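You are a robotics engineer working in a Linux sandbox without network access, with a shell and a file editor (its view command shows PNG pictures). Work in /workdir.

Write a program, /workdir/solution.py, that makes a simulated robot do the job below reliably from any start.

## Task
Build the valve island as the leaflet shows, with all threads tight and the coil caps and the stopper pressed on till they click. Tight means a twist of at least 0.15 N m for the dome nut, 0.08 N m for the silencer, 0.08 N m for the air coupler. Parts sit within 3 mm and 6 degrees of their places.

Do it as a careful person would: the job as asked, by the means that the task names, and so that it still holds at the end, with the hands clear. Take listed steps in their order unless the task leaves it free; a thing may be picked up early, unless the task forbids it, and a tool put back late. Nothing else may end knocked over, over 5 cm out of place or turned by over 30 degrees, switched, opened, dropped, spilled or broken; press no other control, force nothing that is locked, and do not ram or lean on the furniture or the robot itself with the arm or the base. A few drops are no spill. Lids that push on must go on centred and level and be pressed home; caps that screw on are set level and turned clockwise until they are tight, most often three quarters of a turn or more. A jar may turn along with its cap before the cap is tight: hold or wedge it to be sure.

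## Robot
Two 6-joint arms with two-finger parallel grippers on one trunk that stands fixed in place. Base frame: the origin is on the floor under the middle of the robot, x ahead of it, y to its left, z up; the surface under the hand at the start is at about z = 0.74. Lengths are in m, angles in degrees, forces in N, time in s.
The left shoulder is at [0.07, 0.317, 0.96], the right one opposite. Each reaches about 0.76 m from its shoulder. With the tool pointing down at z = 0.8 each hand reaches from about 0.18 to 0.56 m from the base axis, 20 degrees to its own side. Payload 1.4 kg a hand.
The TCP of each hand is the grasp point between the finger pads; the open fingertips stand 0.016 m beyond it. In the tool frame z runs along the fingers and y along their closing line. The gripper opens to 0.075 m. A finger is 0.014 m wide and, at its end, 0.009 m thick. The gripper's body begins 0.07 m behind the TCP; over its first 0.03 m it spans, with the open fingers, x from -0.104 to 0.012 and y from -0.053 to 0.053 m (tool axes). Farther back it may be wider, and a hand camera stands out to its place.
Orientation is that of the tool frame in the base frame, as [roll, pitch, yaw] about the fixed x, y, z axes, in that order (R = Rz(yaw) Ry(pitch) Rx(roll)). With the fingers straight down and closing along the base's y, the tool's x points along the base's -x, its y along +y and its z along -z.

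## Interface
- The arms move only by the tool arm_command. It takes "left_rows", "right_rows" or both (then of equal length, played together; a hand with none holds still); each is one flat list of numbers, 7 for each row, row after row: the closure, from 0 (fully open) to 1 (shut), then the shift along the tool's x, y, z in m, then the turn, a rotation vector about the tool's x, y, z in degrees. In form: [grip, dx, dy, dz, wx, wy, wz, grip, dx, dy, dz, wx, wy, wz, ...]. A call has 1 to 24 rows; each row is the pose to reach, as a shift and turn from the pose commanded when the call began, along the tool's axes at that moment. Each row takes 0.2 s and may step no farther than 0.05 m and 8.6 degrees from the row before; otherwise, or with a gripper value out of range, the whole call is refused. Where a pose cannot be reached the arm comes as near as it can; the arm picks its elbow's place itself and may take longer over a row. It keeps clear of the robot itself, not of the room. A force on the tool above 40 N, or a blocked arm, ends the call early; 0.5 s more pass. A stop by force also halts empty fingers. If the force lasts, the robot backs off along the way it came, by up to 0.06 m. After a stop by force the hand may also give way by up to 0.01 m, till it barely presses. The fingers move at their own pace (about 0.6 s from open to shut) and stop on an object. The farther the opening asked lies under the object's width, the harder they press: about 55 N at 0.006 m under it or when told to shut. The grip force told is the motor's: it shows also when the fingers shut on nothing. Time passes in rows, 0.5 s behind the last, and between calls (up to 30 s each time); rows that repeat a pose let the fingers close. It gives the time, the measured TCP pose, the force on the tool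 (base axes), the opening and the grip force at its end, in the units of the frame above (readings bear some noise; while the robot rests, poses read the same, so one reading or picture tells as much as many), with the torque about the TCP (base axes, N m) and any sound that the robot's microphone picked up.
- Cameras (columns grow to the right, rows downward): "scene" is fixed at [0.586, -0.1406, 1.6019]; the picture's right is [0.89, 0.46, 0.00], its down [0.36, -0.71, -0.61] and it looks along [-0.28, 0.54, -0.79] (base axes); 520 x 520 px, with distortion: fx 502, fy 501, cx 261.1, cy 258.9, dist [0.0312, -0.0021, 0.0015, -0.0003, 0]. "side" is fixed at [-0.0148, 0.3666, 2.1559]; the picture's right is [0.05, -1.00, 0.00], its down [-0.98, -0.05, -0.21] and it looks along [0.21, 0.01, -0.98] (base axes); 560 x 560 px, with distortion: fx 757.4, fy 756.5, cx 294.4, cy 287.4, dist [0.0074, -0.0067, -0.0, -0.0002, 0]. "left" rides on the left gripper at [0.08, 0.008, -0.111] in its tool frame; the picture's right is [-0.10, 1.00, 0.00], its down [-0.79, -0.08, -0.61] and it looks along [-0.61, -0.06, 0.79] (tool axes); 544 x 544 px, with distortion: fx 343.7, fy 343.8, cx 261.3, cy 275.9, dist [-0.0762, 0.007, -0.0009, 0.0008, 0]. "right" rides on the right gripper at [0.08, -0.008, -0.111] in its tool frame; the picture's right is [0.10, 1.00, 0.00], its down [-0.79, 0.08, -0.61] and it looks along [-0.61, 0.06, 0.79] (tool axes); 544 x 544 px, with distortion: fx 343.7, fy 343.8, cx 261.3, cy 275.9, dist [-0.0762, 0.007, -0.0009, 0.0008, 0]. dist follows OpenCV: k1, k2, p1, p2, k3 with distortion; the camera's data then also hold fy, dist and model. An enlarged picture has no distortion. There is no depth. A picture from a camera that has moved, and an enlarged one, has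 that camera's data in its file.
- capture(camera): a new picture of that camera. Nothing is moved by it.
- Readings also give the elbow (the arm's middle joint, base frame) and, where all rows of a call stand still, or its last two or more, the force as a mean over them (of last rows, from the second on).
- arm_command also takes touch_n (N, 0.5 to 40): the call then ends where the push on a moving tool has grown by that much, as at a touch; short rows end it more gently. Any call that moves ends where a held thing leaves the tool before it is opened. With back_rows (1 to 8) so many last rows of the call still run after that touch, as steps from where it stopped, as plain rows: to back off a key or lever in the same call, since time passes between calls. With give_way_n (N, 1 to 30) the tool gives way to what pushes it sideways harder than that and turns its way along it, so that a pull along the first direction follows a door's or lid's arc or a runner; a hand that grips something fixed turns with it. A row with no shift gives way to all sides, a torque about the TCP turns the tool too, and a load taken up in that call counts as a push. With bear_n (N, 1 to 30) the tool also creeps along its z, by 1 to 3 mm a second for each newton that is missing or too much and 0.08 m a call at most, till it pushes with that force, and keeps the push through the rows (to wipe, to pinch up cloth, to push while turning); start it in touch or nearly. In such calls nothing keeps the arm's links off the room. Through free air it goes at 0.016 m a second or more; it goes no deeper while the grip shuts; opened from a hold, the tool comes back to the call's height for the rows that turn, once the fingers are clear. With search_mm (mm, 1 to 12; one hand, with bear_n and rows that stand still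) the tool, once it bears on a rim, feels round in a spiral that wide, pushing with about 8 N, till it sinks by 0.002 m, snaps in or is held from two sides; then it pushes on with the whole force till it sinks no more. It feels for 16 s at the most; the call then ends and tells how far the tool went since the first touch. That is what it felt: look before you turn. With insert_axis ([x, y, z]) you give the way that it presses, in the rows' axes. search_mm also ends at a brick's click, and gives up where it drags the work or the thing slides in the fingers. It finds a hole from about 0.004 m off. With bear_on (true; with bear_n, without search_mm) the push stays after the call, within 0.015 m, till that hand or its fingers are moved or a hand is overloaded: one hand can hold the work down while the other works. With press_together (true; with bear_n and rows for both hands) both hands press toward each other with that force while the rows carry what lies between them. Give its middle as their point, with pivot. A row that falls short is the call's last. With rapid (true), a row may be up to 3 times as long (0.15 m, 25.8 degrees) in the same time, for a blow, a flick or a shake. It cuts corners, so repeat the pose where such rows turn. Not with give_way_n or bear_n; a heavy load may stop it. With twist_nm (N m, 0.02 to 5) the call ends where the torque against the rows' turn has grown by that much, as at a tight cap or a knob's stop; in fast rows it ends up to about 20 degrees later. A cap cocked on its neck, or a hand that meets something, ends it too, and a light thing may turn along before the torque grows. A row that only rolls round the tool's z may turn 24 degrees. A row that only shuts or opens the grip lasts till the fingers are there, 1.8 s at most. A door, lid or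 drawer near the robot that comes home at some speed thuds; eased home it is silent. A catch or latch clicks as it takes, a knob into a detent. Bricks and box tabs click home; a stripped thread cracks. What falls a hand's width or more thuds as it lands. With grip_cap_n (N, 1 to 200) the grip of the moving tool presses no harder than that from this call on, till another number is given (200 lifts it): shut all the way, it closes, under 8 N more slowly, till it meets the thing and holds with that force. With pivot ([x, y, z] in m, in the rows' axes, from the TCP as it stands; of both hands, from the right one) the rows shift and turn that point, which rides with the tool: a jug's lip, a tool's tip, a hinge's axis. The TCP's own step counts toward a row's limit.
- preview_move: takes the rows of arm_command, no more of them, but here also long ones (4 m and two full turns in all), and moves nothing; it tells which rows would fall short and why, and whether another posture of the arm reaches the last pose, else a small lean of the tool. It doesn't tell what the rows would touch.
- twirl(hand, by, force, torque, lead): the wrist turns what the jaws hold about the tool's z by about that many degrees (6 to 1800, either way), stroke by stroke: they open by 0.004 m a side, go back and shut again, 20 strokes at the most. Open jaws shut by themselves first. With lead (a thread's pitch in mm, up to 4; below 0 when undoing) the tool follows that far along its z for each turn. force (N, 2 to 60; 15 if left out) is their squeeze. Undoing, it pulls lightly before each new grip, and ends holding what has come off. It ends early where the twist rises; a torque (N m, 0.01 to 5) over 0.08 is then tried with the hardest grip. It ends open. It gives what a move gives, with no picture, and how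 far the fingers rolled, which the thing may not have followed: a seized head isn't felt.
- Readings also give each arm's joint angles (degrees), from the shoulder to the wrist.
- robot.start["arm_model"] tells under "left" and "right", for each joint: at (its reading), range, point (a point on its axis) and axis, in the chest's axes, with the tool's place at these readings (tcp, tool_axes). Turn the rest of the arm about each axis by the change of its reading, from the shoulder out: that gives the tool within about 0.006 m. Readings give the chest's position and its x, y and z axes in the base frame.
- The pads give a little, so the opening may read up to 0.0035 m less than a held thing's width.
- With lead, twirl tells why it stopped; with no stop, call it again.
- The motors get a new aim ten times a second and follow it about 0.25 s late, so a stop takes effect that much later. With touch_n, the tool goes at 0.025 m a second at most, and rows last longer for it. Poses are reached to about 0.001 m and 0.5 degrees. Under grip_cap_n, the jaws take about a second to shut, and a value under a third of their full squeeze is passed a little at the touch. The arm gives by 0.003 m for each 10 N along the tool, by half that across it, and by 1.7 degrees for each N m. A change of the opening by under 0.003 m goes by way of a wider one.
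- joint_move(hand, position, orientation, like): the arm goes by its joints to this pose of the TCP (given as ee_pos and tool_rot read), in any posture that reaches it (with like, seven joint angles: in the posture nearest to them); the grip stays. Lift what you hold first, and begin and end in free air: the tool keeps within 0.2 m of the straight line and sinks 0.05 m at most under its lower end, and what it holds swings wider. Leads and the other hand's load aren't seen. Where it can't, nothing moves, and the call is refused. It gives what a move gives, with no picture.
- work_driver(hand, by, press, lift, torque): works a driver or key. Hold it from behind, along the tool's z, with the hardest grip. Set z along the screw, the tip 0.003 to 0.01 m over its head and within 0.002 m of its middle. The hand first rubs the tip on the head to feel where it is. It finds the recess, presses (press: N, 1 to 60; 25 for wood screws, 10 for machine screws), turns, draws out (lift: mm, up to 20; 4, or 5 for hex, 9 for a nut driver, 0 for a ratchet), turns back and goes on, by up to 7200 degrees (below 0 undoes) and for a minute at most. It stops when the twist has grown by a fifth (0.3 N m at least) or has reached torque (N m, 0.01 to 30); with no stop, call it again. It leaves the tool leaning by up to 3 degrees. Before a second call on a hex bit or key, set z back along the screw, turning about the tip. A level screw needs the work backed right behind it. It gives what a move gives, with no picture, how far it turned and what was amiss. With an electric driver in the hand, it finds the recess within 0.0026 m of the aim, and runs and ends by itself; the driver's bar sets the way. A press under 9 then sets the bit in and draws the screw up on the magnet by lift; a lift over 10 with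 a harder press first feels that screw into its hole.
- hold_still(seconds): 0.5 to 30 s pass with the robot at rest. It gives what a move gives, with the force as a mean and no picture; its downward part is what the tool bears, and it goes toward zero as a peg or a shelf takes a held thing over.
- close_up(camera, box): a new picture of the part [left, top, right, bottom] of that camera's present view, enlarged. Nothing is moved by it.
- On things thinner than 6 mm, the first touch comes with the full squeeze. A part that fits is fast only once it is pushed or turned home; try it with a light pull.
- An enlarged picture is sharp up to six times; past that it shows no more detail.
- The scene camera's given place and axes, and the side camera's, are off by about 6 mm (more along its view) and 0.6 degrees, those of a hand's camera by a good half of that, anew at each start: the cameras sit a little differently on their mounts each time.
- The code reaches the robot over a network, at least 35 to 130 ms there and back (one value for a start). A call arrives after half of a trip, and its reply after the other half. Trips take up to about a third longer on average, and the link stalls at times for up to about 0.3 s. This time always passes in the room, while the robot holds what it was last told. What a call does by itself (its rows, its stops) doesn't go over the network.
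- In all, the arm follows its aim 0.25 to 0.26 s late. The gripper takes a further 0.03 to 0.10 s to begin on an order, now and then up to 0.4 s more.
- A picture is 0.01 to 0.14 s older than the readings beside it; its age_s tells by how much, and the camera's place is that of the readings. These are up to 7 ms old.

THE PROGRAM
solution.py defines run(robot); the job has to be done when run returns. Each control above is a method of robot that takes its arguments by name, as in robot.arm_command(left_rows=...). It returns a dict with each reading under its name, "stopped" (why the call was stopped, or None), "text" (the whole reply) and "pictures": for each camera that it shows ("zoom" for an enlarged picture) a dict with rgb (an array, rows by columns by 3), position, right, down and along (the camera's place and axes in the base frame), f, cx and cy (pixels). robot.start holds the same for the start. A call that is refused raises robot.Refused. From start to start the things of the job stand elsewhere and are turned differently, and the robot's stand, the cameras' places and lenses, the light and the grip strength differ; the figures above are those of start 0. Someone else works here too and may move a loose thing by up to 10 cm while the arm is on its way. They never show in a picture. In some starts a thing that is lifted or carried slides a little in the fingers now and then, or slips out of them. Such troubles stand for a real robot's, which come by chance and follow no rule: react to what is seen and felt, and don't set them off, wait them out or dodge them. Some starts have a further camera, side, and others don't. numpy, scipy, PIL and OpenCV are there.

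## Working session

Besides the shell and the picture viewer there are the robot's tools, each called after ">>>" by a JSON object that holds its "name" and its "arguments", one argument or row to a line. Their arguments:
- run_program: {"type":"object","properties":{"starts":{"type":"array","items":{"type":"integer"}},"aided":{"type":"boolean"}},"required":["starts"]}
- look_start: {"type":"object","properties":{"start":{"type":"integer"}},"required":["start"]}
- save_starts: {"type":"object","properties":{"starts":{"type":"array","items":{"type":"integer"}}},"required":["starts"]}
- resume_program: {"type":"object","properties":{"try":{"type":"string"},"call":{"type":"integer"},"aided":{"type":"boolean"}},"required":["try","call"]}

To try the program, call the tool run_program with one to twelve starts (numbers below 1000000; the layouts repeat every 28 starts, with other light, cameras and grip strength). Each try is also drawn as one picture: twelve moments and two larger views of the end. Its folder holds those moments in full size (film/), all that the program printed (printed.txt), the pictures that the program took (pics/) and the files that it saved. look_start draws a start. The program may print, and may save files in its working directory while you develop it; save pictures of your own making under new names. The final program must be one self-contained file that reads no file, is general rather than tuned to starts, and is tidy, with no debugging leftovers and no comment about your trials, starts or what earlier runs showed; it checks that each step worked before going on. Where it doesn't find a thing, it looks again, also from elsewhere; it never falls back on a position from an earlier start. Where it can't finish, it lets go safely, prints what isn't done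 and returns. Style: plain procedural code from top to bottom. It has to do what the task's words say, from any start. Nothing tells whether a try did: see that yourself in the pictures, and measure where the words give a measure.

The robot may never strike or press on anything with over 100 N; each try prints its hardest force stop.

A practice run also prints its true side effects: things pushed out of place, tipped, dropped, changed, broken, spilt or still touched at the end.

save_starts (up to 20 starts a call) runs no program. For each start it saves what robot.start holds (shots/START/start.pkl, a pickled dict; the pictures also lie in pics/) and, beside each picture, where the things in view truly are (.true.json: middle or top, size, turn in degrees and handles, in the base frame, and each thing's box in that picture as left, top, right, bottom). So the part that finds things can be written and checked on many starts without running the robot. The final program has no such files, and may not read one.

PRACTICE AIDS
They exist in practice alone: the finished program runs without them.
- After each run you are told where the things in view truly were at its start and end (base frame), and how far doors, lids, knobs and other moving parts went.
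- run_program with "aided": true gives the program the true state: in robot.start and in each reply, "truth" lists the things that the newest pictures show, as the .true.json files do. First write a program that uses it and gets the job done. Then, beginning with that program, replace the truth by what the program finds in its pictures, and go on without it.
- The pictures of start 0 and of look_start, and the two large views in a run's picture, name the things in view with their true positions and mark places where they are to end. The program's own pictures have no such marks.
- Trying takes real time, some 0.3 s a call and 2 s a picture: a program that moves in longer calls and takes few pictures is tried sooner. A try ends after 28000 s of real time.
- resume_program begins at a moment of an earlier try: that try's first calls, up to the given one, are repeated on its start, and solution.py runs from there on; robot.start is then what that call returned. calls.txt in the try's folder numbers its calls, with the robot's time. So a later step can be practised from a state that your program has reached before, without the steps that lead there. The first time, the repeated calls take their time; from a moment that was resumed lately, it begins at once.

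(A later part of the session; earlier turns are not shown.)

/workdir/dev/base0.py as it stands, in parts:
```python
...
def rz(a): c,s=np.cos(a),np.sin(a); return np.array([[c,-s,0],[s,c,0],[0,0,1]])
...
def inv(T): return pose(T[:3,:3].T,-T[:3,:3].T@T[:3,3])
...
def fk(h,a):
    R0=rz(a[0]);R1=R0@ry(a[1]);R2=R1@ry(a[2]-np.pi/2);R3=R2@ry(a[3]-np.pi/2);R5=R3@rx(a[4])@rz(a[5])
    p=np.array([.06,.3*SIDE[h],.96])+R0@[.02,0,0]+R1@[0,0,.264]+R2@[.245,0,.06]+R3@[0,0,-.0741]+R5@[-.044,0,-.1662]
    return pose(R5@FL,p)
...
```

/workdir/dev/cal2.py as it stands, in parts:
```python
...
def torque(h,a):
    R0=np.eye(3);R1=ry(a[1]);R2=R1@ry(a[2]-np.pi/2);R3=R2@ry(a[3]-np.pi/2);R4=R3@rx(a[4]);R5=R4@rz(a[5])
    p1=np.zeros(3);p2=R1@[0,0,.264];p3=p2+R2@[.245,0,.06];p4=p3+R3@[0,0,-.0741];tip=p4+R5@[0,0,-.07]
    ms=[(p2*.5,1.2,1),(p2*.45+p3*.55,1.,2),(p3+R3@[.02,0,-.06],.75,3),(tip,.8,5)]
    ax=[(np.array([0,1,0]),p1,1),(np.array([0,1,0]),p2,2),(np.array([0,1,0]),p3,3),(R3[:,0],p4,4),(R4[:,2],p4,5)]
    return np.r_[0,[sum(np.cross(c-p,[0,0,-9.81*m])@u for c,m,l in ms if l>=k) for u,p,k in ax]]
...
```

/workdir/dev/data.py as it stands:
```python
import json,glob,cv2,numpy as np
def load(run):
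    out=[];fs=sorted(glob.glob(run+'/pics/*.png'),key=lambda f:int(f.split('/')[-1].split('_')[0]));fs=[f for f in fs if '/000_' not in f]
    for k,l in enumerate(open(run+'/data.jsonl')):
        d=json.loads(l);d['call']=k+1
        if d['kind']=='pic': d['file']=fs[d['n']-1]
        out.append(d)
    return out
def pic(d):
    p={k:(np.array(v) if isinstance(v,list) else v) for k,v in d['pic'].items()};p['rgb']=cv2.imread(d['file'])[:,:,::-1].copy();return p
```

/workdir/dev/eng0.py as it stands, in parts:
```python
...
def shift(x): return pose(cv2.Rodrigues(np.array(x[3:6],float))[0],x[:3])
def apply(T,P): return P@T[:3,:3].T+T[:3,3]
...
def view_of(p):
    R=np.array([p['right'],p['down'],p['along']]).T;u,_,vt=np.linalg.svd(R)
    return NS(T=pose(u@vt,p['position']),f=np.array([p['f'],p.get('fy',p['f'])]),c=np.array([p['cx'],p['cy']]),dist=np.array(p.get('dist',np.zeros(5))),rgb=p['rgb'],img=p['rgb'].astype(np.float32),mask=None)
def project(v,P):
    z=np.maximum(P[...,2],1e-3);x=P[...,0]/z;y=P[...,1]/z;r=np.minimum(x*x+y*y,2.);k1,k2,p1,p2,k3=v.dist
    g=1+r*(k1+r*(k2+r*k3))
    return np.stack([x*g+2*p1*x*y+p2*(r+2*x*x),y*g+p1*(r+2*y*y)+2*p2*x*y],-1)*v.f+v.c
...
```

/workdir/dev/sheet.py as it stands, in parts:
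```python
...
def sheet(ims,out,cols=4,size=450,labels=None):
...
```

```bash
cd /workdir; cat runs/009_start16/log.txt
```

```text
  load extra 0.0 moved [ -2.6   0.0 -23.9] err [ 1.2 -2.7  7.6] 
rev [ 0  0  1] 1.5 extra 1.0 moved [-0.1  1.2 -3.0] err [ 1.1 -1.5  3.1] 
  load extra 0.0 moved [  1.0   2.2 -22.2] err [ 0.7 -0.4  1.3] 
rev [ 0  0  1] 2.5 extra 0.8 moved [ 0.7  0.8 -0.1] err [ 1.3  0.4 -1.3] 
  load extra -0.0 moved [  0.8   0.2 -19.7] err [-0.7  0.6  2.5] 
rev [ 0  0  1] 4 extra 0.8 moved [ 1.0 -0.4 -0.1] err [ 0.3  0.2 -1.6] 
  load extra 0.0 moved [  0.3  -0.1 -22.2] err [-1.3 -0.2  4.1] 
rev [ 0  0  1] 7 extra 0.8 moved [-0.2 -0.4  0.4] err [-1.4 -0.7 -2.4] 
  load extra 1.0 moved [  2.6   1.3 -27.3] err [ 1.8  0.9  1.6] 
rev [ 0  0  1] 11 extra 1.0 moved [-1.1 -0.4  7.3] err [ 0.7  0.5 -2.1] 
  load extra 0.1 moved [  2.1   0.6 -22.2] err [ 3.7  1.3  9.1] 
rev [ 0  0  1] 16 extra 0.9 moved [-1.1 -1.0  7.9] err [ 2.7  0.4  0.9] 
  load extra 0.0 moved [  0.1   0.7 -20.4] err [  3.9   1.3  15.3] 
rev [ 0  0  1] 24 extra -0.0 moved [-2.8 -0.7  7.8] err [ 1.2  0.6 -0.9] 
  load extra 0.0 moved [  3.4   1.5 -19.8] err [  5.0   1.6  15.7] 
rev [ 0  0  1] 35 extra 0.1 moved [ 1.1 -0.4 17.0] err [ 6.1  1.2 -2.3] 
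  load extra 0.1 moved [-35.9  -2.8  -6.0] err [ 2.9 -2.7  1.8] 
rev [ 1  0  0] 1.5 extra 0.0 moved [ 0.4  0.2 -0.0] err [ 1.8 -2.5  1.7] 
  load extra -0.0 moved [-42.3  -4.9  -6.8] err [ 1.9 -2.8  1.6] 
rev [ 1  0  0] 2.5 extra 0.9 moved [ 0.4  2.1 -0.1] err [-0.2 -0.7  1.5] 
  load extra 0.0 moved [-41.2  -4.9  -5.9] err [ 2.5  0.1  1.1] 
rev [ 1  0  0] 4 extra 0.9 moved [ 0.4  0.2 -0.2] err [-1.1  0.3  0.9] 
  load extra 0.1 moved [-39.6  -6.0  -6.1] err [ 4.2 -0.9 -0.1] 
rev [ 1  0  0] 7 extra -0.0 moved [-0.3 -0.0 -1.0] err [-3.1 -0.9 -1.1] 
  load extra 0.1 moved [-40.9  -6.1  -6.2] err [ 4.9 -1.4  0.2] 
rev [ 1  0  0] 11 extra 0.1 moved [ 10.0   1.8   5.9] err [ 3.9  0.4  6.1] 
  load extra 0.1 moved [-41.5  -5.4  -7.6] err [ 4.4  0.1 -0.4] 
rev [ 1  0  0] 16 extra 0.0 moved [ 16.8   2.5   8.7] err [ 5.3  2.6  8.3] 
  load extra 0.0 moved [-41.9  -5.4  -5.4] err [ 2.6 -1.0  0.7] 
rev [ 1  0  0] 24 extra -0.0 moved [ 27.2   4.3   7.8] err [ 5.8  3.3  8.6] 
  load extra 0.0 moved [-39.2  -4.1  -5.5] err [ 5.8  0.5  1.0] 
rev [ 1  0  0] 35 extra 0.2 moved [ 35.3   6.6   6.7] err [ 6.1  7.0  7.7] 
  load extra -0.1 moved [ -0.9  -0.2 -22.8] err [  5.7   1.9  12.0] 
fwd 2.5 extra 0.1 moved [ 1.2  0.3 -1.6] err [  6.9   2.2  12.9] 
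  load extra 0.1 moved [  0.1   0.0 -20.1] err [  5.9   2.0  11.5] 
fwd 4 extra 0.0 moved [ 1.2  0.3 -3.2] err [  7.1   2.2  12.4] 
  load extra 0.0 moved [  0.8   0.2 -21.1] err [  5.8   1.9  11.0] 
fwd 7 extra -0.0 moved [ 0.5  0.1 -6.5] err [  6.3   2.0  11.5] 
  load extra 0.1 moved [  0.4   0.1 -21.1] err [  5.5   1.8  11.6] 
rapid extra 1.0 moved [-8.5 -2.1 -5.9] err [-3.0 -0.3 -1.3] 
  load extra -0.0 moved [ -0.9  -0.1 -22.1] err [-1.5  0.2  7.7] 
touch extra 0.8 moved [-0.1  0.6  0.0] err [-1.6  0.8  0.7] 
  load extra 0.1 moved [  4.1   1.0 -21.5] err [-0.0  1.2  6.6] 
twist extra 0.8 moved [ 1.0  0.2  0.5] err [ 0.9  1.4  0.1] 
  load extra 1.1 moved [  3.6   0.9 -27.5] err [ 0.9  1.4  2.0] 
hold3 extra 0.9 moved [-2.7 -1.3  0.3] err [-1.9  0.1 -4.8] 
  load extra 0.9 moved [  0.4   0.1 -27.4] err [-0.9  0.3  1.8] 
loop extra 0.7 moved [ 1.0 -0.4  4.6] err [ 0.1 -0.1 -0.6] 
  load extra 0.1 moved [  1.8   1.1 -20.2] err [-0.2  0.5  2.1] 
loop0 extra -0.1 moved [-1.4 -1.0 -1.0] err [-1.6 -0.5  1.1] 
  load after jmove extra 0.0 moved [  1.0   0.2 -20.7] err [ 0.6  0.1  1.4] 
```

```bash
cd /workdir
rm -f pics/s.png; cat > /tmp/a.py <<'E'
import sys;sys.path.insert(0,'/workdir/dev')
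from data import *;from sheet import sheet
ims=[f'shots/{k}/pics/000_scene.png' for k in range(28)]
sheet([cv2.imread(f) for f in ims],'pics/s.png',7,280,[str(k) for k in range(28)])
E
python3 /tmp/a.py
```

```text
(no output)
```

View /workdir/pics/s.png

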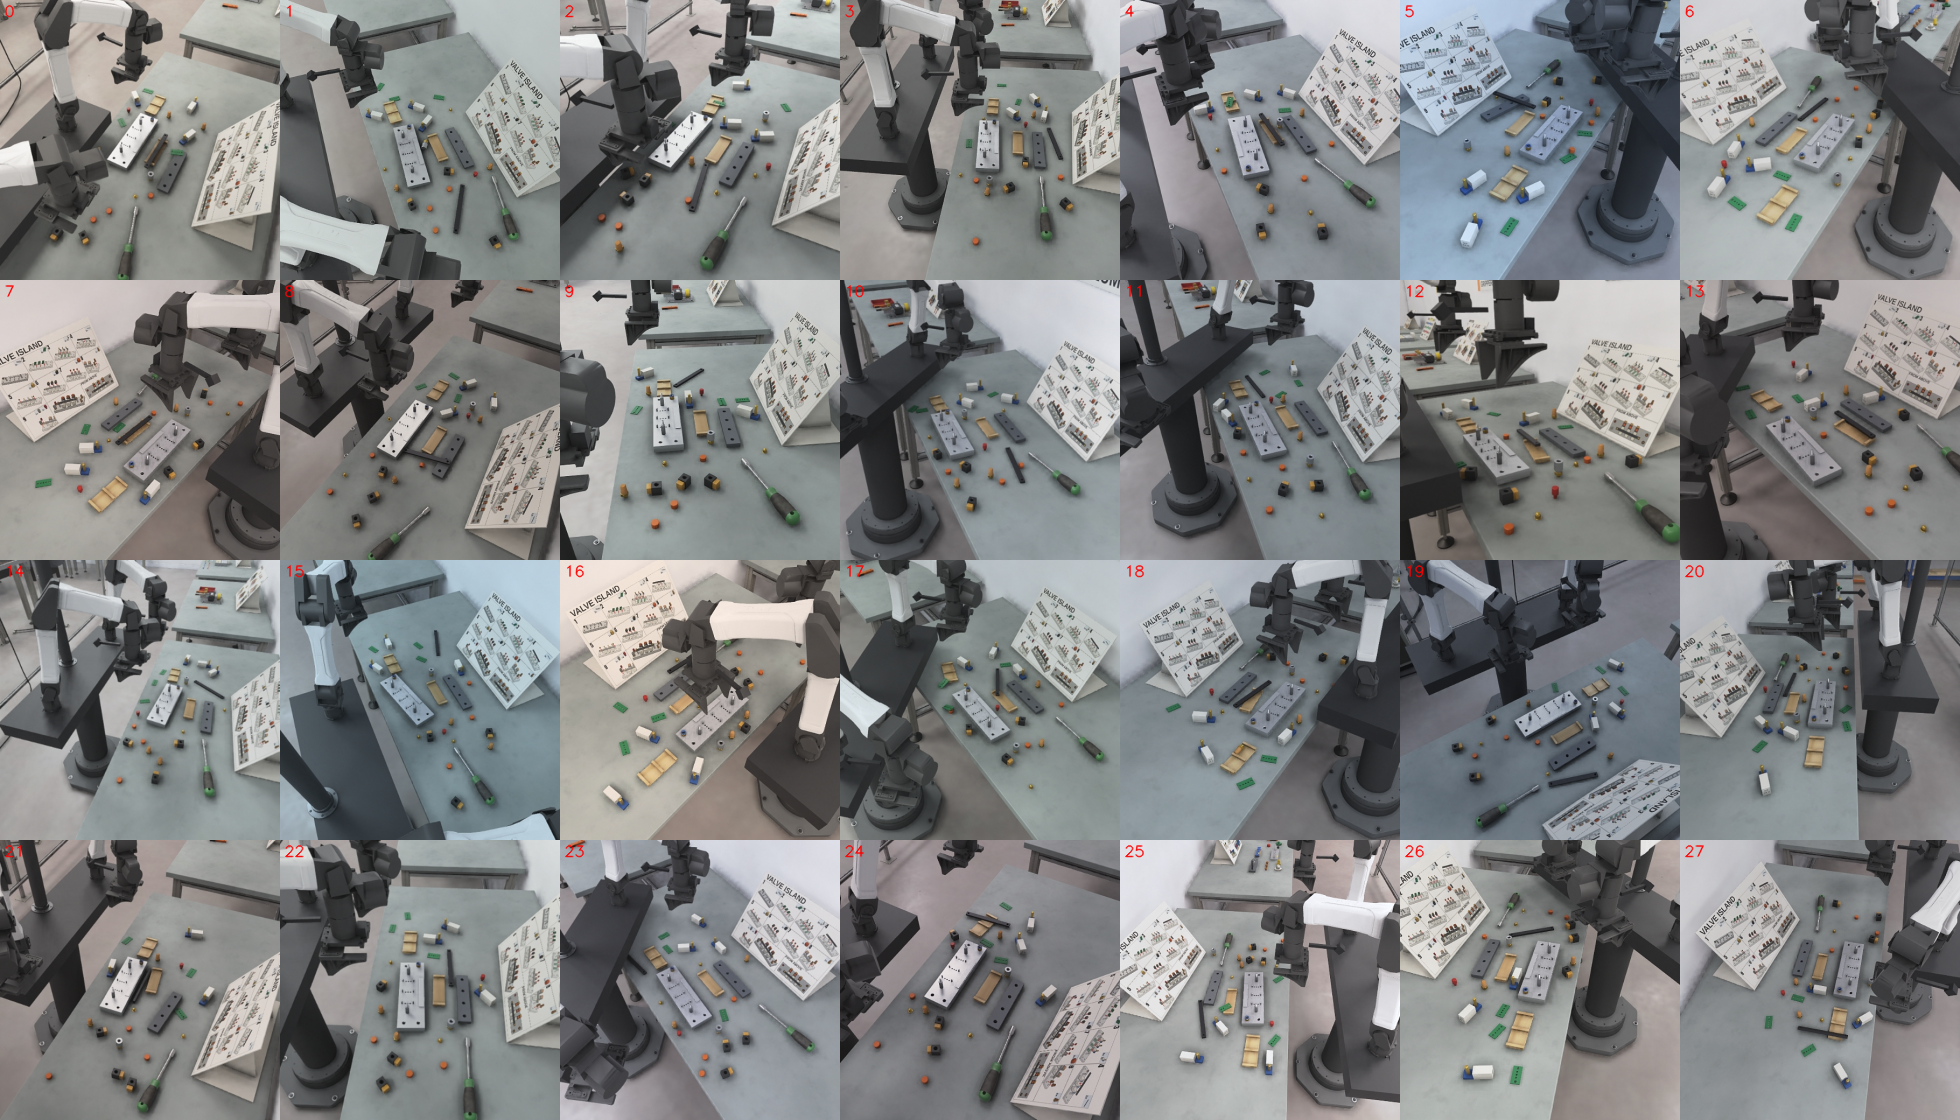

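```bash
cd /workdir; rm -f pics/s.png; cat > /tmp/a.py <<'E'
import sys;sys.path.insert(0,'/workdir/dev')
from data import *;from sheet import sheet
L=[d for d in load('runs/006_start16') if d['kind']=='pic' and d['name']=='fingers']
def br(f):
    im=cv2.imread(f);return (255*(im/255.)**.55).astype(np.uint8)
ims=[br(L[k]['file']) for k in (0,1,5,9,14,15)]
sheet(ims,'pics/s.png',3,620)
E
python3 /tmp/a.py
```

```text
(no output)
```

View /workdir/pics/s.png

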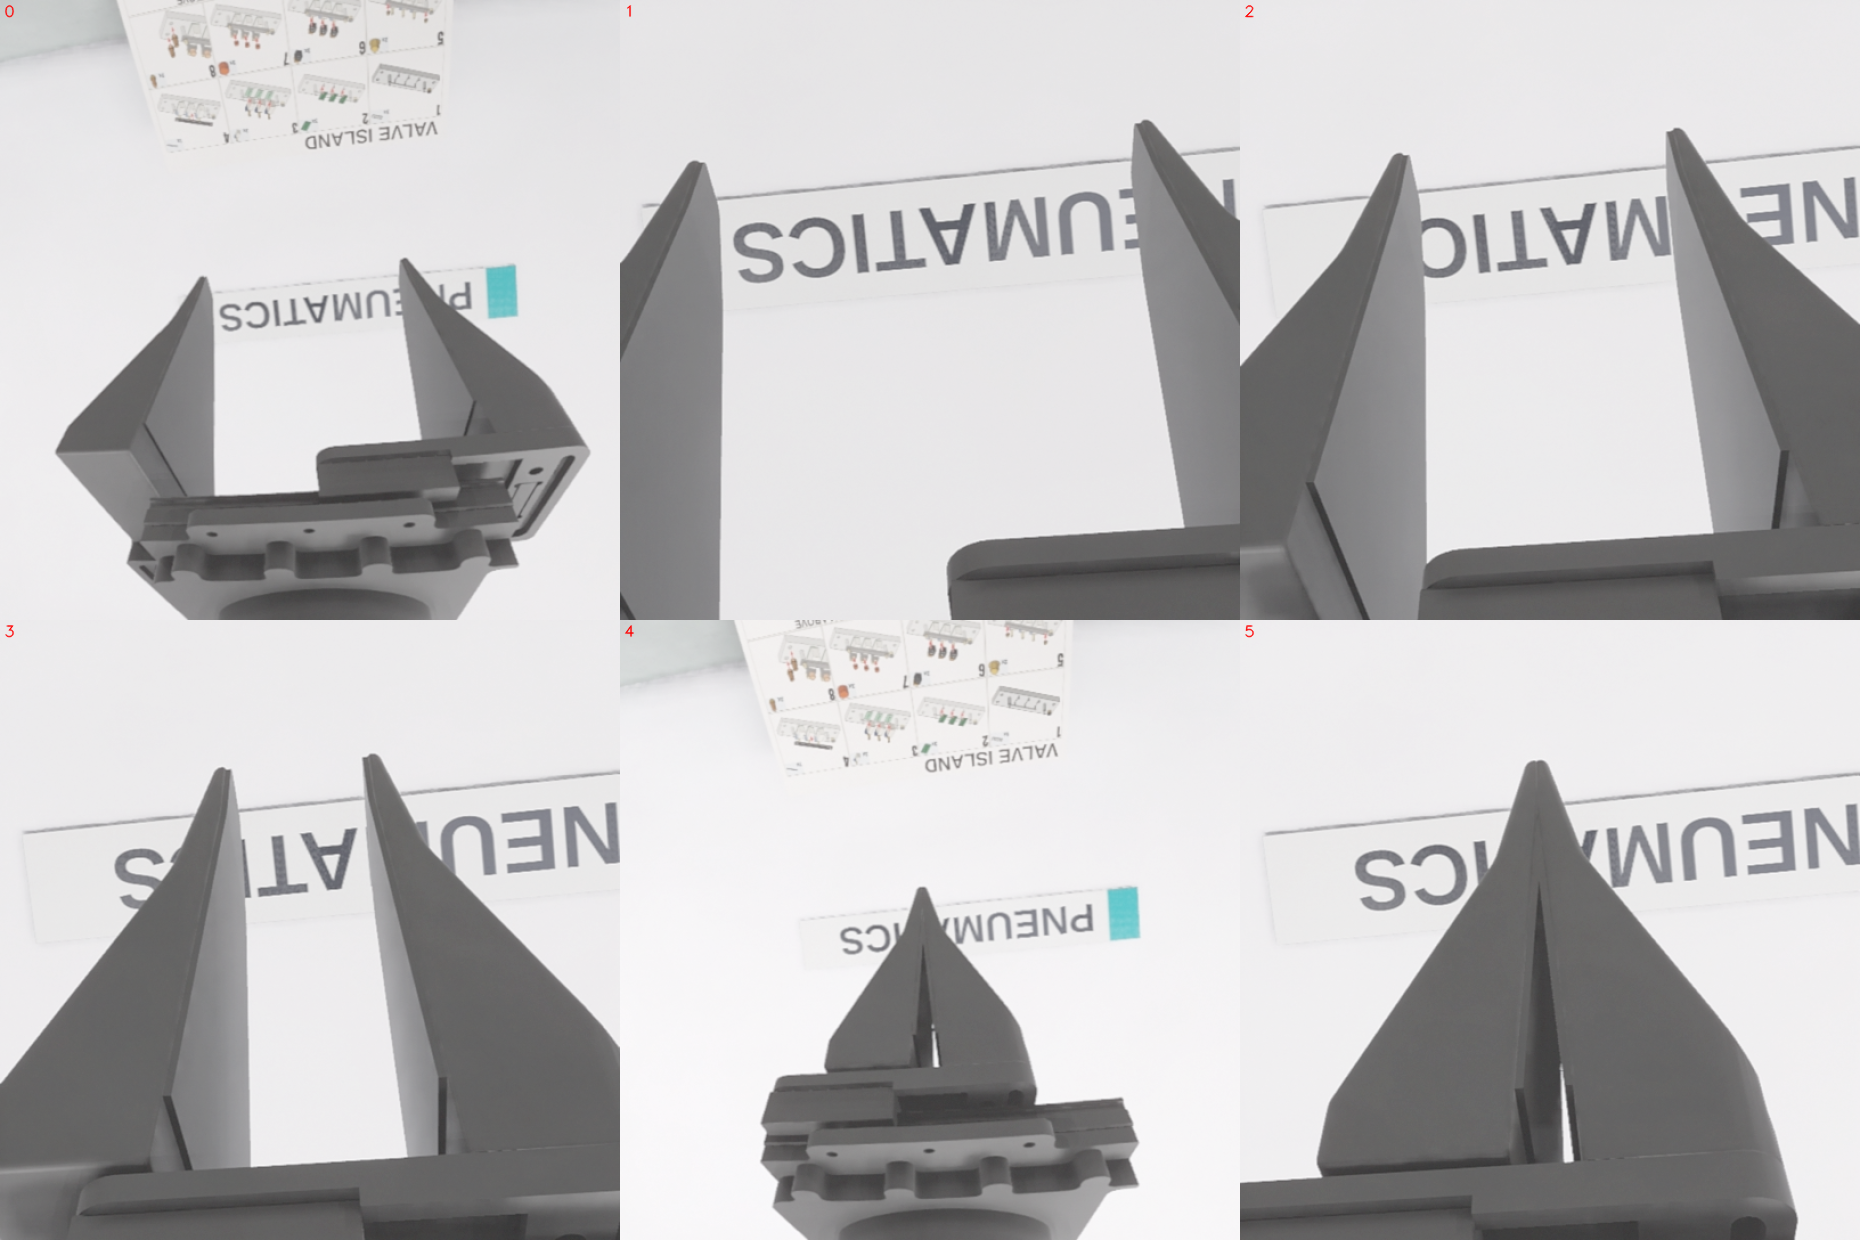

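```bash
cd /workdir; cat > /tmp/a.py <<'E'
import sys,pickle;sys.path.insert(0,'/workdir/dev')
from data import *;from eng0 import *
from scipy.optimize import least_squares
np.set_printoptions(precision=1,suppress=True)
L=[d for d in load('runs/006_start16') if d['kind']=='pic' and d['name']=='fingers']
x,Tc=pickle.load(open('dev/cal16.pkl','rb'));C=Tc@shift(x[6:12]);print(x[6:12]*1e3)
def tri(name,obs):
    def res(p):
        r=[]
        for k,w,s,u in obs:
            v=view_of(pic(L[k]));full=view_of(pic(L[k-k%2]));Z=inv(full.T)@v.T
            P=np.array([[p[0],p[3]+s*(w/2+p[1]),p[2]]])*1e-3
            r+=list(project(v,apply(inv(C),P))[0]-((np.array(u)+.5)*544/620-.5))
        return r+[p[3]*1e-3]
    s=least_squares(res,[0,0,0,0]);print(name,s.x,np.abs(s.fun).max().round(1))
v=view_of(pic(L[1]));f=view_of(pic(L[0]));print(v.f,v.c,f.f,f.c,np.round(inv(f.T)@v.T,4)*1e3)
tri('tip',[(1,74.5,-1,(83,162)),(1,74.5,1,(515,124)),(5,44.7,-1,(169,155)),(5,44.7,1,(426,132)),(9,22.8,-1,(231,149)),(9,22.8,1,(363,137)),(15,0,1,(297,141))])
tri('far',[(1,74.5,-1,(99,210)),(1,74.5,1,(512,175)),(5,44.7,-1,(179,205)),(5,44.7,1,(428,183))])
tri('knee',[(1,74.5,-1,(40,254)),(1,74.5,1,(602,207)),(5,44.7,-1,(101,254)),(5,44.7,1,(497,217)),(9,22.8,-1,(179,249)),(9,22.8,1,(430,228)),(15,0,-1,(257,240)),(15,0,1,(341,235))])
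tri('pad',[(5,44.7,-1,(71,483)),(5,44.7,1,(540,450)),(9,22.8,-1,(167,476)),(9,22.8,1,(440,458)),(15,0,-1,(282,469)),(15,0,1,(327,465))])
tri('shoulder',[(15,0,-1,(90,480)),(15,0,1,(517,455)),(0,74.5,-1,(68,428)),(0,74.5,1,(547,383)),(14,0,-1,(210,420)),(14,0,1,(400,408))])
tri('baseL',[(15,0,-1,(77,543)),(0,74.5,-1,(56,452)),(14,0,-1,(205,446))])
tri('baseR',[(0,74.5,1,(590,452)),(14,0,1,(416,470)),(15,0,1,(557,600))])
E
python3 /tmp/a.py
```

```text
[-2.1 -1.  -3.2 -5.8  4.6  6.6]
[760.2 760.2] [252.1 216.1] [343.7 343.8] [261.3 275.9] [[1000.   -0.    0.    0.]
 [   0. 1000.    0.    0.]
 [  -0.   -0. 1000.    0.]
 [   0.    0.    0. 1000.]]
tip [ 5.2  0.  14.4  0.3] 1.7
far [-6.1  0.3 15.4  0.3] 1.0
knee [ 1.5  7.4 -7.1  0.7] 15.7
pad [  8.9   2.6 -56.7   0.2] 3.9
shoulder [  5.1  23.7 -53.6  -0.5] 8.9
baseL [  6.9  23.4 -62.6   0. ] 0.6
baseR [  5.   21.4 -70.7   1.9] 2.2
```

```bash
cd /workdir; cat > src/a_geometry.py <<'E'
"""Builds the valve island with two soft arms, guided by the cameras on the hands.

The program calibrates each arm against the manifold, finds the parts by matching
solid models to its pictures, plans grasps that suit both the pick and the fit,
and checks each part on the manifold before it goes on to the next.
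"""
import itertools
from types import SimpleNamespace as Record

import cv2
import numpy as np
from scipy.spatial.transform import Rotation

MM = 1e-3
DEG = np.pi / 180
TABLE = 0.74
UP = np.array([0.0, 0.0, 1.0])


# ---------------------------------------------------------------- poses

def turn(axis, angle):
    """Rotation about the x (0), y (1) or z (2) axis."""
    c, s = np.cos(angle), np.sin(angle)
    if axis == 0:
        return np.array([[1, 0, 0], [0, c, -s], [0, s, c]])
    if axis == 1:
        return np.array([[c, 0, s], [0, 1, 0], [-s, 0, c]])
    return np.array([[c, -s, 0], [s, c, 0], [0, 0, 1]])


def pose(R=np.eye(3), p=(0, 0, 0)):
    T = np.eye(4)
    T[:3, :3] = R
    T[:3, 3] = p
    return T


def inverse(T):
    return pose(T[:3, :3].T, -T[:3, :3].T @ T[:3, 3])


def apply(T, points):
    return points @ T[:3, :3].T + T[:3, 3]


def shift(x):
    """The pose for a shift and a rotation vector."""
    return pose(cv2.Rodrigues(np.array(x[3:6], float))[0], x[:3])


def unshift(T):
    return np.concatenate([T[:3, 3], Rotation.from_matrix(T[:3, :3]).as_rotvec()])


def moved(T, step):
    return pose(T[:3, :3], T[:3, 3] + step)


def spun(T, angle, centre=None):
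    """T turned about the vertical through centre."""
    centre = T[:3, 3] if centre is None else centre
    R = turn(2, angle)
    return pose(R @ T[:3, :3], centre + R @ (T[:3, 3] - centre))


def norm(v):
    return np.sqrt((np.asarray(v) ** 2).sum(-1))


def slope(function, x, columns=None):
    """Jacobian of a function by finite differences."""
    base = function(x)
    J = np.zeros((len(base), len(x)))
    for k in range(len(x)) if columns is None else columns:
        step = x.copy()
        step[k] += 1e-5
        J[:, k] = (function(step) - base) / 1e-5
    return J


# ---------------------------------------------------------------- the arms

SIDE = {"left": 1, "right": -1}
LOWEST = np.array([-125, -80, 21, -88, -88, -118]) * DEG
HIGHEST = np.array([125, 115, 170, 88, 88, 118]) * DEG
STIFFNESS = np.array([80.0, 80, 80, 10, 10, 10])
FINGERS_DOWN = np.diag([-1.0, 1, -1])
UPPER_ARM = 0.264
FOREARM = np.array([0.245, 0, 0.06])
WRIST = 0.0741
WRIST_TO_TCP = np.array([-0.044, 0, -0.1662])
FULL_OPENING = 0.075


def shoulder(hand):
    return np.array([0.06, 0.3 * SIDE[hand], 0.96])


def linkage(hand, q):
    """The TCP's pose, and each joint's axis and a point on it."""
    heading = turn(2, q[0])
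    upper = heading @ turn(1, q[1])
    fore = upper @ turn(1, q[2] - np.pi / 2)
    pitch = fore @ turn(1, q[3] - np.pi / 2)
    roll = pitch @ turn(0, q[4]) @ turn(2, q[5])
    p0 = shoulder(hand)
    p1 = p0 + heading[:, 0] * 0.02
    p2 = p1 + upper[:, 2] * UPPER_ARM
    p3 = p2 + fore @ FOREARM
    p4 = p3 - pitch[:, 2] * WRIST
    axes = np.array([UP, heading[:, 1], heading[:, 1], heading[:, 1], pitch[:, 0], roll[:, 2]])
    return pose(roll @ FINGERS_DOWN, p4 + roll @ WRIST_TO_TCP), axes, np.array([p0, p1, p2, p3, p4, p4])


def forward(hand, q):
    return linkage(hand, q)[0]


def jacobian(hand, q):
    T, axes, points = linkage(hand, q)
    return np.vstack([np.cross(axes, T[:3, 3] - points).T, axes.T])


def backward(hand, T):
    """Joint angles for one TCP pose or for many; the elbow is straight where it is out of reach."""
    R = T[..., :3, :3] @ FINGERS_DOWN
    wrist = T[..., :3, 3] - R @ WRIST_TO_TCP - shoulder(hand)
    heading = np.arctan2(wrist[..., 1], wrist[..., 0])
    c, s = np.cos(heading)[..., None], np.sin(heading)[..., None]
    ahead, across = c * R[..., 0, :] + s * R[..., 1, :], c * R[..., 1, :] - s * R[..., 0, :]
    pitch = np.arctan2(ahead[..., 2], R[..., 2, 2])
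    out = np.hypot(wrist[..., 0], wrist[..., 1]) - 0.02 + WRIST * np.sin(pitch)
    up = wrist[..., 2] + WRIST * np.cos(pitch)
    fore = norm(FOREARM)
    bend = np.arccos(np.clip((out ** 2 + up ** 2 - UPPER_ARM ** 2 - fore ** 2) / (2 * UPPER_ARM * fore), -1, 1))
    lift = np.arctan2(out, up) - np.arctan2(fore * np.sin(bend), UPPER_ARM + fore * np.cos(bend))
    elbow = bend + np.arctan2(FOREARM[2], FOREARM[0])
    return np.stack([heading, lift, elbow, pitch + np.pi - lift - elbow,
                     -np.arcsin(np.clip(across[..., 2], -1, 1)), np.arctan2(across[..., 0], across[..., 1])], -1)


def weight_torque(q):
    """Torque of the arm's own weight on each joint, for one posture or for many."""
    lift, fore, pitch = q[..., 1], q[..., 1] + q[..., 2] - np.pi / 2, q[..., 1] + q[..., 2] + q[..., 3] - np.pi
    wrist = 0.147 * np.cos(pitch) - np.sin(pitch) * (1.02 + 0.55 * np.cos(q[..., 4]))
    elbow = wrist + 20.6 * (FOREARM[0] * np.cos(fore) + FOREARM[2] * np.sin(fore))
    return np.stack([0 * lift, elbow + 8.16 * np.sin(lift), elbow, wrist,
                     -0.55 * np.sin(q[..., 4]) * np.cos(pitch), 0 * lift], -1)


def joints_read(reply, hand):
    q, side = np.array(reply[hand + "_joint angles"]) * DEG, SIDE[hand]
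    return np.array([-side * q[0], q[1], q[3], q[4], side * (q[5] - np.pi / 2), side * q[6]])


def pointing(p, yaw, tilt=0.0):
    """Fingers down at p, the camera looking toward yaw; a positive tilt raises its gaze."""
    return pose(turn(2, yaw) @ turn(1, -tilt) @ FINGERS_DOWN, p)
E
cat > src/b_shapes.py <<'E'


# ---------------------------------------------------------------- solid models (given in mm)

def circle(n, phase=0.0):
    angle = phase + np.arange(n) * 2 * np.pi / n
    return np.c_[np.cos(angle), np.sin(angle)]


def prism(lower, upper, z0, z1, stuff, holes=(), round_=None):
    """A convex solid between two outlines. A hole is (x, y, radius, height of its floor)."""
    a = np.c_[lower, np.full(len(lower), z0)] * MM
    b = np.c_[upper, np.full(len(upper), z1)] * MM
    sides = np.cross(np.roll(a, -1, 0) - a, b - a)
    sides /= norm(sides)[:, None]
    corners = np.vstack([a, b])
    middle = corners.mean(0)
    return Record(a=a, b=b, z0=z0 * MM, z1=z1 * MM, stuff=stuff, round=round_, corners=corners, middle=middle,
                  normals=np.vstack([UP, -UP, sides]), offsets=np.r_[z1 * MM, -z0 * MM, (sides * a).sum(1)],
                  holes=np.array(holes, float).reshape(-1, 4) * MM, radius=norm(corners - middle).max())


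def rectangle(x0, x1, y0, y1):
    return np.array([[x0, y0], [x1, y0], [x1, y1], [x0, y1]], float)


def block(x0, x1, y0, y1, z0, z1, stuff, holes=()):
    return prism(rectangle(x0, x1, y0, y1), rectangle(x0, x1, y0, y1), z0, z1, stuff, holes)


def cone(r0, r1, z0, z1, stuff, at=(0, 0), bore=None):
    rim = circle(20) * 1.006
    holes = [(*at, *bore)] if bore else ()
    return prism(at + rim * r0, at + rim * r1, z0, z1, stuff, holes, np.array([*at, r0, r1]) * MM)


def hexagon(across_flats, z0, z1, stuff):
    outline = circle(6) * across_flats / np.sqrt(3)
    return prism(outline, outline, z0, z1, stuff)


def model(solids, sign=(), symmetry=1, lying=()):
    """sign: the stuffs that betray the thing; lying: the own directions that may point up, besides z."""
    corners = np.vstack([s.corners for s in solids])
    middle = (corners.min(0) + corners.max(0)) / 2
    parting = np.zeros((len(solids), len(solids), 4))
    for (i, a), (j, b) in itertools.permutations(enumerate(solids), 2):
        normals, offsets = np.vstack([a.normals, -b.normals]), np.r_[a.offsets, -b.offsets]
        k = ((b.corners @ normals.T).min(0) - (a.corners @ normals.T).max(0)).argmax()
        parting[i, j] = *normals[k], offsets[k]
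    rims = [(i, np.c_[(x, y) + r * circle(12), np.full(12, z)], z == s.z1)
            for i, s in enumerate(solids) for x, y, r, floor in s.holes
            for z in (s.z1, s.z0)[:1 + (floor <= s.z0)] if r > 0]
    return Record(solids=solids, sign=sign, symmetry=symmetry, lying=np.array(lying, float).reshape(-1, 3),
                  corners=corners, middle=middle, radius=norm(corners - middle).max(), parting=parting, rims=rims,
                  points=np.vstack([corners] + [rim for _, rim, _ in rims]),
                  ends=np.cumsum([0] + [len(s.corners) for s in solids] + [12] * len(rims)))


PLATE = 26
STATIONS = (-46, 0, 46)
STUDS = ((-80, -12), (80, -12))
VENTS = ((118, -22), (118, 22))
AIR_IN = (-118, -22)
FITTING = (-118, 22)
ROUND = 0

MODELS = {
    "manifold": model(
        [block(-135, 135, -42, 42, 0, PLATE, "alu",
               [(x, y, 2.45, PLATE - 1) for x in STATIONS for y in (-20, -12, -4)]
               + [(x, y, 5, PLATE - 10) for x, y in (*VENTS, AIR_IN)]),
         block(-60, 60, 24, 40, PLATE, PLATE + 3, "alu")]
        + [cone(2.45, 2.45, PLATE, PLATE + 11, "steel", (x, y)) for x in STATIONS for y in (-30, 6)]
        + [cone(6, 6, PLATE, 58, "steel", at) for at in STUDS]
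        + [cone(2.9, 2.9, 58, 72, "steel", at) for at in STUDS]
        + [cone(8, 8, PLATE, PLATE + 11, "brass", FITTING), cone(8, 8, PLATE + 11, PLATE + 14, "blue", FITTING, (4, PLATE + 12))],
        sign=["blue"]),
    "gasket": model(
        [block(-12, 12, -24, 24, 0, 3, "green",
               [(0, y, 2.95, 0) for y in (-18, 18)] + [(0, y, 2.2, 0) for y in (-8, 0, 8)])],
        sign=["green"], symmetry=2),
    "valve": model(
        [block(-11, 11, -24, 24, 0, 30.5, "white"), block(-11, 11, 24, 50, 0, 12, "blue"),
         cone(4.35, 4.35, 12, 48, "brass", (0, 37))],
        sign=["blue"], lying=[(1, 0, 0), (-1, 0, 0), (0, 1, 0)]),
    "bar": model(
        [block(-89, 89, -8, 8, 0, 8, "black", [(x, 0, 3.35, 0) for x in (-80, 80)])],
        sign=["black"], symmetry=2, lying=[(0, 1, 0)]),
    "nut": model(
        [cone(7, 7, 0, 1.1, "brass"), hexagon(10, 1.1, 9.3, "brass"),
         cone(4.7, 3.7, 9.3, 11.8, "brass"), cone(3.7, 1.5, 11.8, 13, "brass")],
        sign=["brass"], symmetry=6, lying=[(0, 1, 0.25)]),
    "coil": model(
        [block(-11, 11, -12, 12, 0, 26, "black", [(0, 0, 4.9, 0)]), block(-9.4, 9.4, 12, 24, 4.5, 22.3, "amber")],
        sign=["amber"], lying=[(1, 0, 0), (0, 1, 0)]),
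    "cap": model(
        [cone(9, 9, 0, 12, "orange"), cone(9, 8, 12, 13, "orange")],
        sign=["orange"], symmetry=ROUND, lying=[(0, 1, 0)]),
    "silencer": model(
        [cone(4.4, 4.4, 0, 6, "brass"), hexagon(17, 6, 15, "brass"),
         cone(8, 6.8, 15, 36, "copper"), cone(6.8, 5, 36, 38, "copper")],
        sign=["copper"], symmetry=6, lying=[(0, 1, 0.06)]),
    "coupler": model(
        [cone(4.5, 4.5, 0, 6, "brass"), hexagon(17, 6, 15, "brass"),
         cone(8.5, 8.5, 15, 17.6, "steel"), cone(10.9, 10.9, 17.6, 41.5, "steel", bore=(5, 30))],
        sign=["brass"], symmetry=6, lying=[(0, 1, 0)]),
    "stopper": model(
        [cone(3.9, 3.9, 0, 11, "red"), cone(7.5, 7.5, 11, 26, "red")],
        sign=["red"], symmetry=ROUND, lying=[(0, 1, 0), (0, 0, -1)]),
    "long rest": model(
        [block(-64, 64, -20, 20, 0, 6, "wood")] + [block(x, x + 8, -20, 20, 6, 14, "wood") for x in (-64, 56)],
        sign=["wood"], symmetry=2),
    "wide rest": model(
        [block(-60, 60, -25, 25, 0, 6, "wood")] + [block(x, x + 8, -25, 25, 6, 12, "wood") for x in (-60, -4, 52)],
        sign=["wood"], symmetry=2),
    "holder": model(
        [block(-96, 96, -20, 20, 0, 16, "slate", [(x, 0, 5, 5) for x in (-76.5, -25.5, 25.5, 76.5)])],
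        sign=["slate"], symmetry=2),
}


def finger(side, width):
    """One finger in the tool frame, from its tip back to the carriage."""
    sections = [(15.3, -6, 5.6, 0, 1.9), (0, -14, 6.2, 0.5, 5.8), (-12, -27, 6.6, 1, 10),
                (-28, -47, 7.2, 1.6, 15.5), (-44, -95, 8, 2.2, 21), (-54, -95, 8.5, 2.6, 24), (-72, -95, 8.5, 2.6, 24)]
    outlines = [rectangle(x0, x1, *sorted(side * (width / 2 / MM + np.array([y0, y1]))))
                for _, x0, x1, y0, y1 in sections]
    return [prism(outlines[k + 1], outlines[k], sections[k + 1][0], sections[k][0], "grip")
            for k in range(len(sections) - 1)]


def gripper(width):
    """The solids of the gripper that its own camera sees; the fingertips come first."""
    near, far = finger(1, width), finger(-1, width)
    carriage = block(-2, 9, width / 2 / MM - 30, width / 2 / MM + 24, -76, -62, "grip")
    return [near[0], far[0], *near[1:], *far[1:], carriage, block(-104, 12, -54, 54, -200, -72, "grip")]
E
cat > dev/build.py <<'E'
import glob
def source(): return ''.join(open(f).read() for f in sorted(glob.glob('/workdir/src/*.py')))
def build(path='/workdir/dev/prog.py'): open(path,'w').write(source())
if __name__=='__main__': build()
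E
python3 dev/build.py; cat > /tmp/a.py <<'E'
import sys;sys.path.insert(0,'/workdir/dev')
from prog import *
import base0,cal2,time
q=np.array([.3,.6,1.5,.7,.2,.9])
print(abs(forward('left',q)-base0.fk('left',q)).max(),backward('left',forward('left',q)),weight_torque(q),cal2.torque('left',q))
print(jacobian('left',q)[:3]-slope(lambda x:forward('left',x)[:3,3],q))
t=time.time();[forward('left',q) for _ in range(1000)];print(time.time()-t)
E
python3 /tmp/a.py; ls runs/005_start16 runs/005_start3; grep -n "" runs/005_start16/data.jsonl | head -3 | cut -c1-300
```

```text
0.0 [0.3 0.6 1.5 0.7 0.2 0.9] [ 0.   10.25  5.64  0.66 -0.1   0.  ] [ 0.   10.25  5.64  0.66 -0.1   0.  ]
[[ 0.  0.  0.  0.  0. -0.]
 [ 0.  0.  0.  0.  0. -0.]
 [ 0. -0. -0. -0. -0. -0.]]
0.052163124084472656
runs/005_start16:
calls.txt
data.jsonl
film
film.png
fit.pkl
log.txt
pics
printed.txt
solution.py
truth.json

runs/005_start3:
calls.txt
data.jsonl
film
film.png
fit.pkl
log.txt
pics
printed.txt
solution.py
truth.json
1:{"stopped": null, "clock": 1.3, "left_ee_pos": [0.1525, 0.5581, 0.9962], "left_tool_rot": [179.3, 10.0, -111.5], "left_ft_force": [1.6, 1.9, 0.1], "left_moment": [-0.03, -0.01, 0.0], "left_gripper_width": 0.0749, "left_gripper_force": 0.1, "left_joint angles": [-69.9, 0.9, 0.0, 99.2, 69.9, 90.5, -
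2:{"stopped": null, "clock": 3.5, "left_ee_pos": [0.1513, 0.5583, 0.9944], "left_tool_rot": [179.3, 10.0, -110.6], "left_ft_force": [0.6, 1.6, 0.2], "left_moment": [0.03, 0.0, -0.05], "left_gripper_width": 0.0749, "left_gripper_force": 0.1, "left_joint angles": [-70.0, 0.8, 0.0, 99.4, 69.9, 90.5, -0
3:{"stopped": null, "clock": 3.5, "left_ee_pos": [0.1513, 0.5583, 0.9944], "left_tool_rot": [179.3, 10.0, -110.6], "left_ft_force": [0.6, 1.6, 0.2], "left_moment": [0.03, 0.0, -0.05], "left_gripper_width": 0.0749, "left_gripper_force": 0.1, "left_joint angles": [-70.0, 0.8, 0.0, 99.4, 69.9, 90.5, -0
```

```bash
cd /workdir; rm -f pics/s.png; cat > /tmp/a.py <<'E'
import sys,pickle,json;sys.path.insert(0,'/workdir/dev')
from eng0 import *;from sheet import sheet
from scipy.optimize import least_squares
import itertools
def truecam(k,cam):
    S=pickle.load(open(f'/workdir/shots/{k}/start.pkl','rb'));v=view_of(S['pictures'][cam]);th=json.load(open(f'/workdir/shots/{k}/pics/000_{cam}.true.json'))['things']
    n=v.rgb.shape[0];th=[t for t in th if t.get('box') and min(t['box'])>0 and max(t['box'])<n-1 and t['tilt']==0]
    def res(x):
        r=[]
        for t in th:
            P=apply(pose(rz(t['yaw']*D),t['centre']),np.array(list(itertools.product((-.5,.5),repeat=3)))*t['size']);u=project(v,apply(inv(v.T@shift(x)),P))
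            r+=list((u.min(0)+u.max(0))/2-(np.array(t['box'][:2])+t['box'][2:])/2)
        return np.r_[r,x/np.array([.01]*3+[.05]*3)*.3]
    s=least_squares(res,np.zeros(6),loss='soft_l1');v.T=v.T@shift(s.x);v.err=np.median(abs(s.fun));v.things=th;return v
if __name__=='__main__':
  ims=[]
  for k in (3,9,14,20,22,19):
    v=truecam(k,'side');m=json.load(open(f'/workdir/shots/{k}/pics/000_side.true.json'))['things'][0];M=pose(rz(m['yaw']*D),[*m['centre'][:2],.745])
    X,Y=np.meshgrid(np.arange(-.5,.7,.002),np.arange(.65,-.25,-.002));u=project(v,apply(inv(v.T)@M,np.stack([X,Y,0*X],-1)))
    im=cv2.remap(v.rgb[:,:,::-1],u[...,0].astype('f'),u[...,1].astype('f'),1)
    for a in range(0,600,50):im[::4,a]=(0,0,255)
    for a in range(25,450,50):im[a,::4]=(0,0,255)
    ims.append(im);print(k,m['centre'],m['yaw'],v.err)
  cv2.imwrite('pics/s.png',np.vstack([np.hstack(ims[:3]),np.hstack(ims[3:])]))
E
cp /tmp/a.py dev/truecam.py; python3 /tmp/a.py
```

```text
3 [0.408, -0.215, 0.776] -87.0 0.19841421481428706
9 [0.468, 0.072, 0.776] -89.0 0.4030493080527464
14 [0.465, -0.046, 0.776] -97.0 0.49403920546029667
20 [0.305, 0.35, 0.776] -90.0 0.1618354901553971
22 [0.484, -0.066, 0.776] -87.0 0.4375025367097433
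19 [0.467, -0.056, 0.776] -89.0 0.5103066453669101
```

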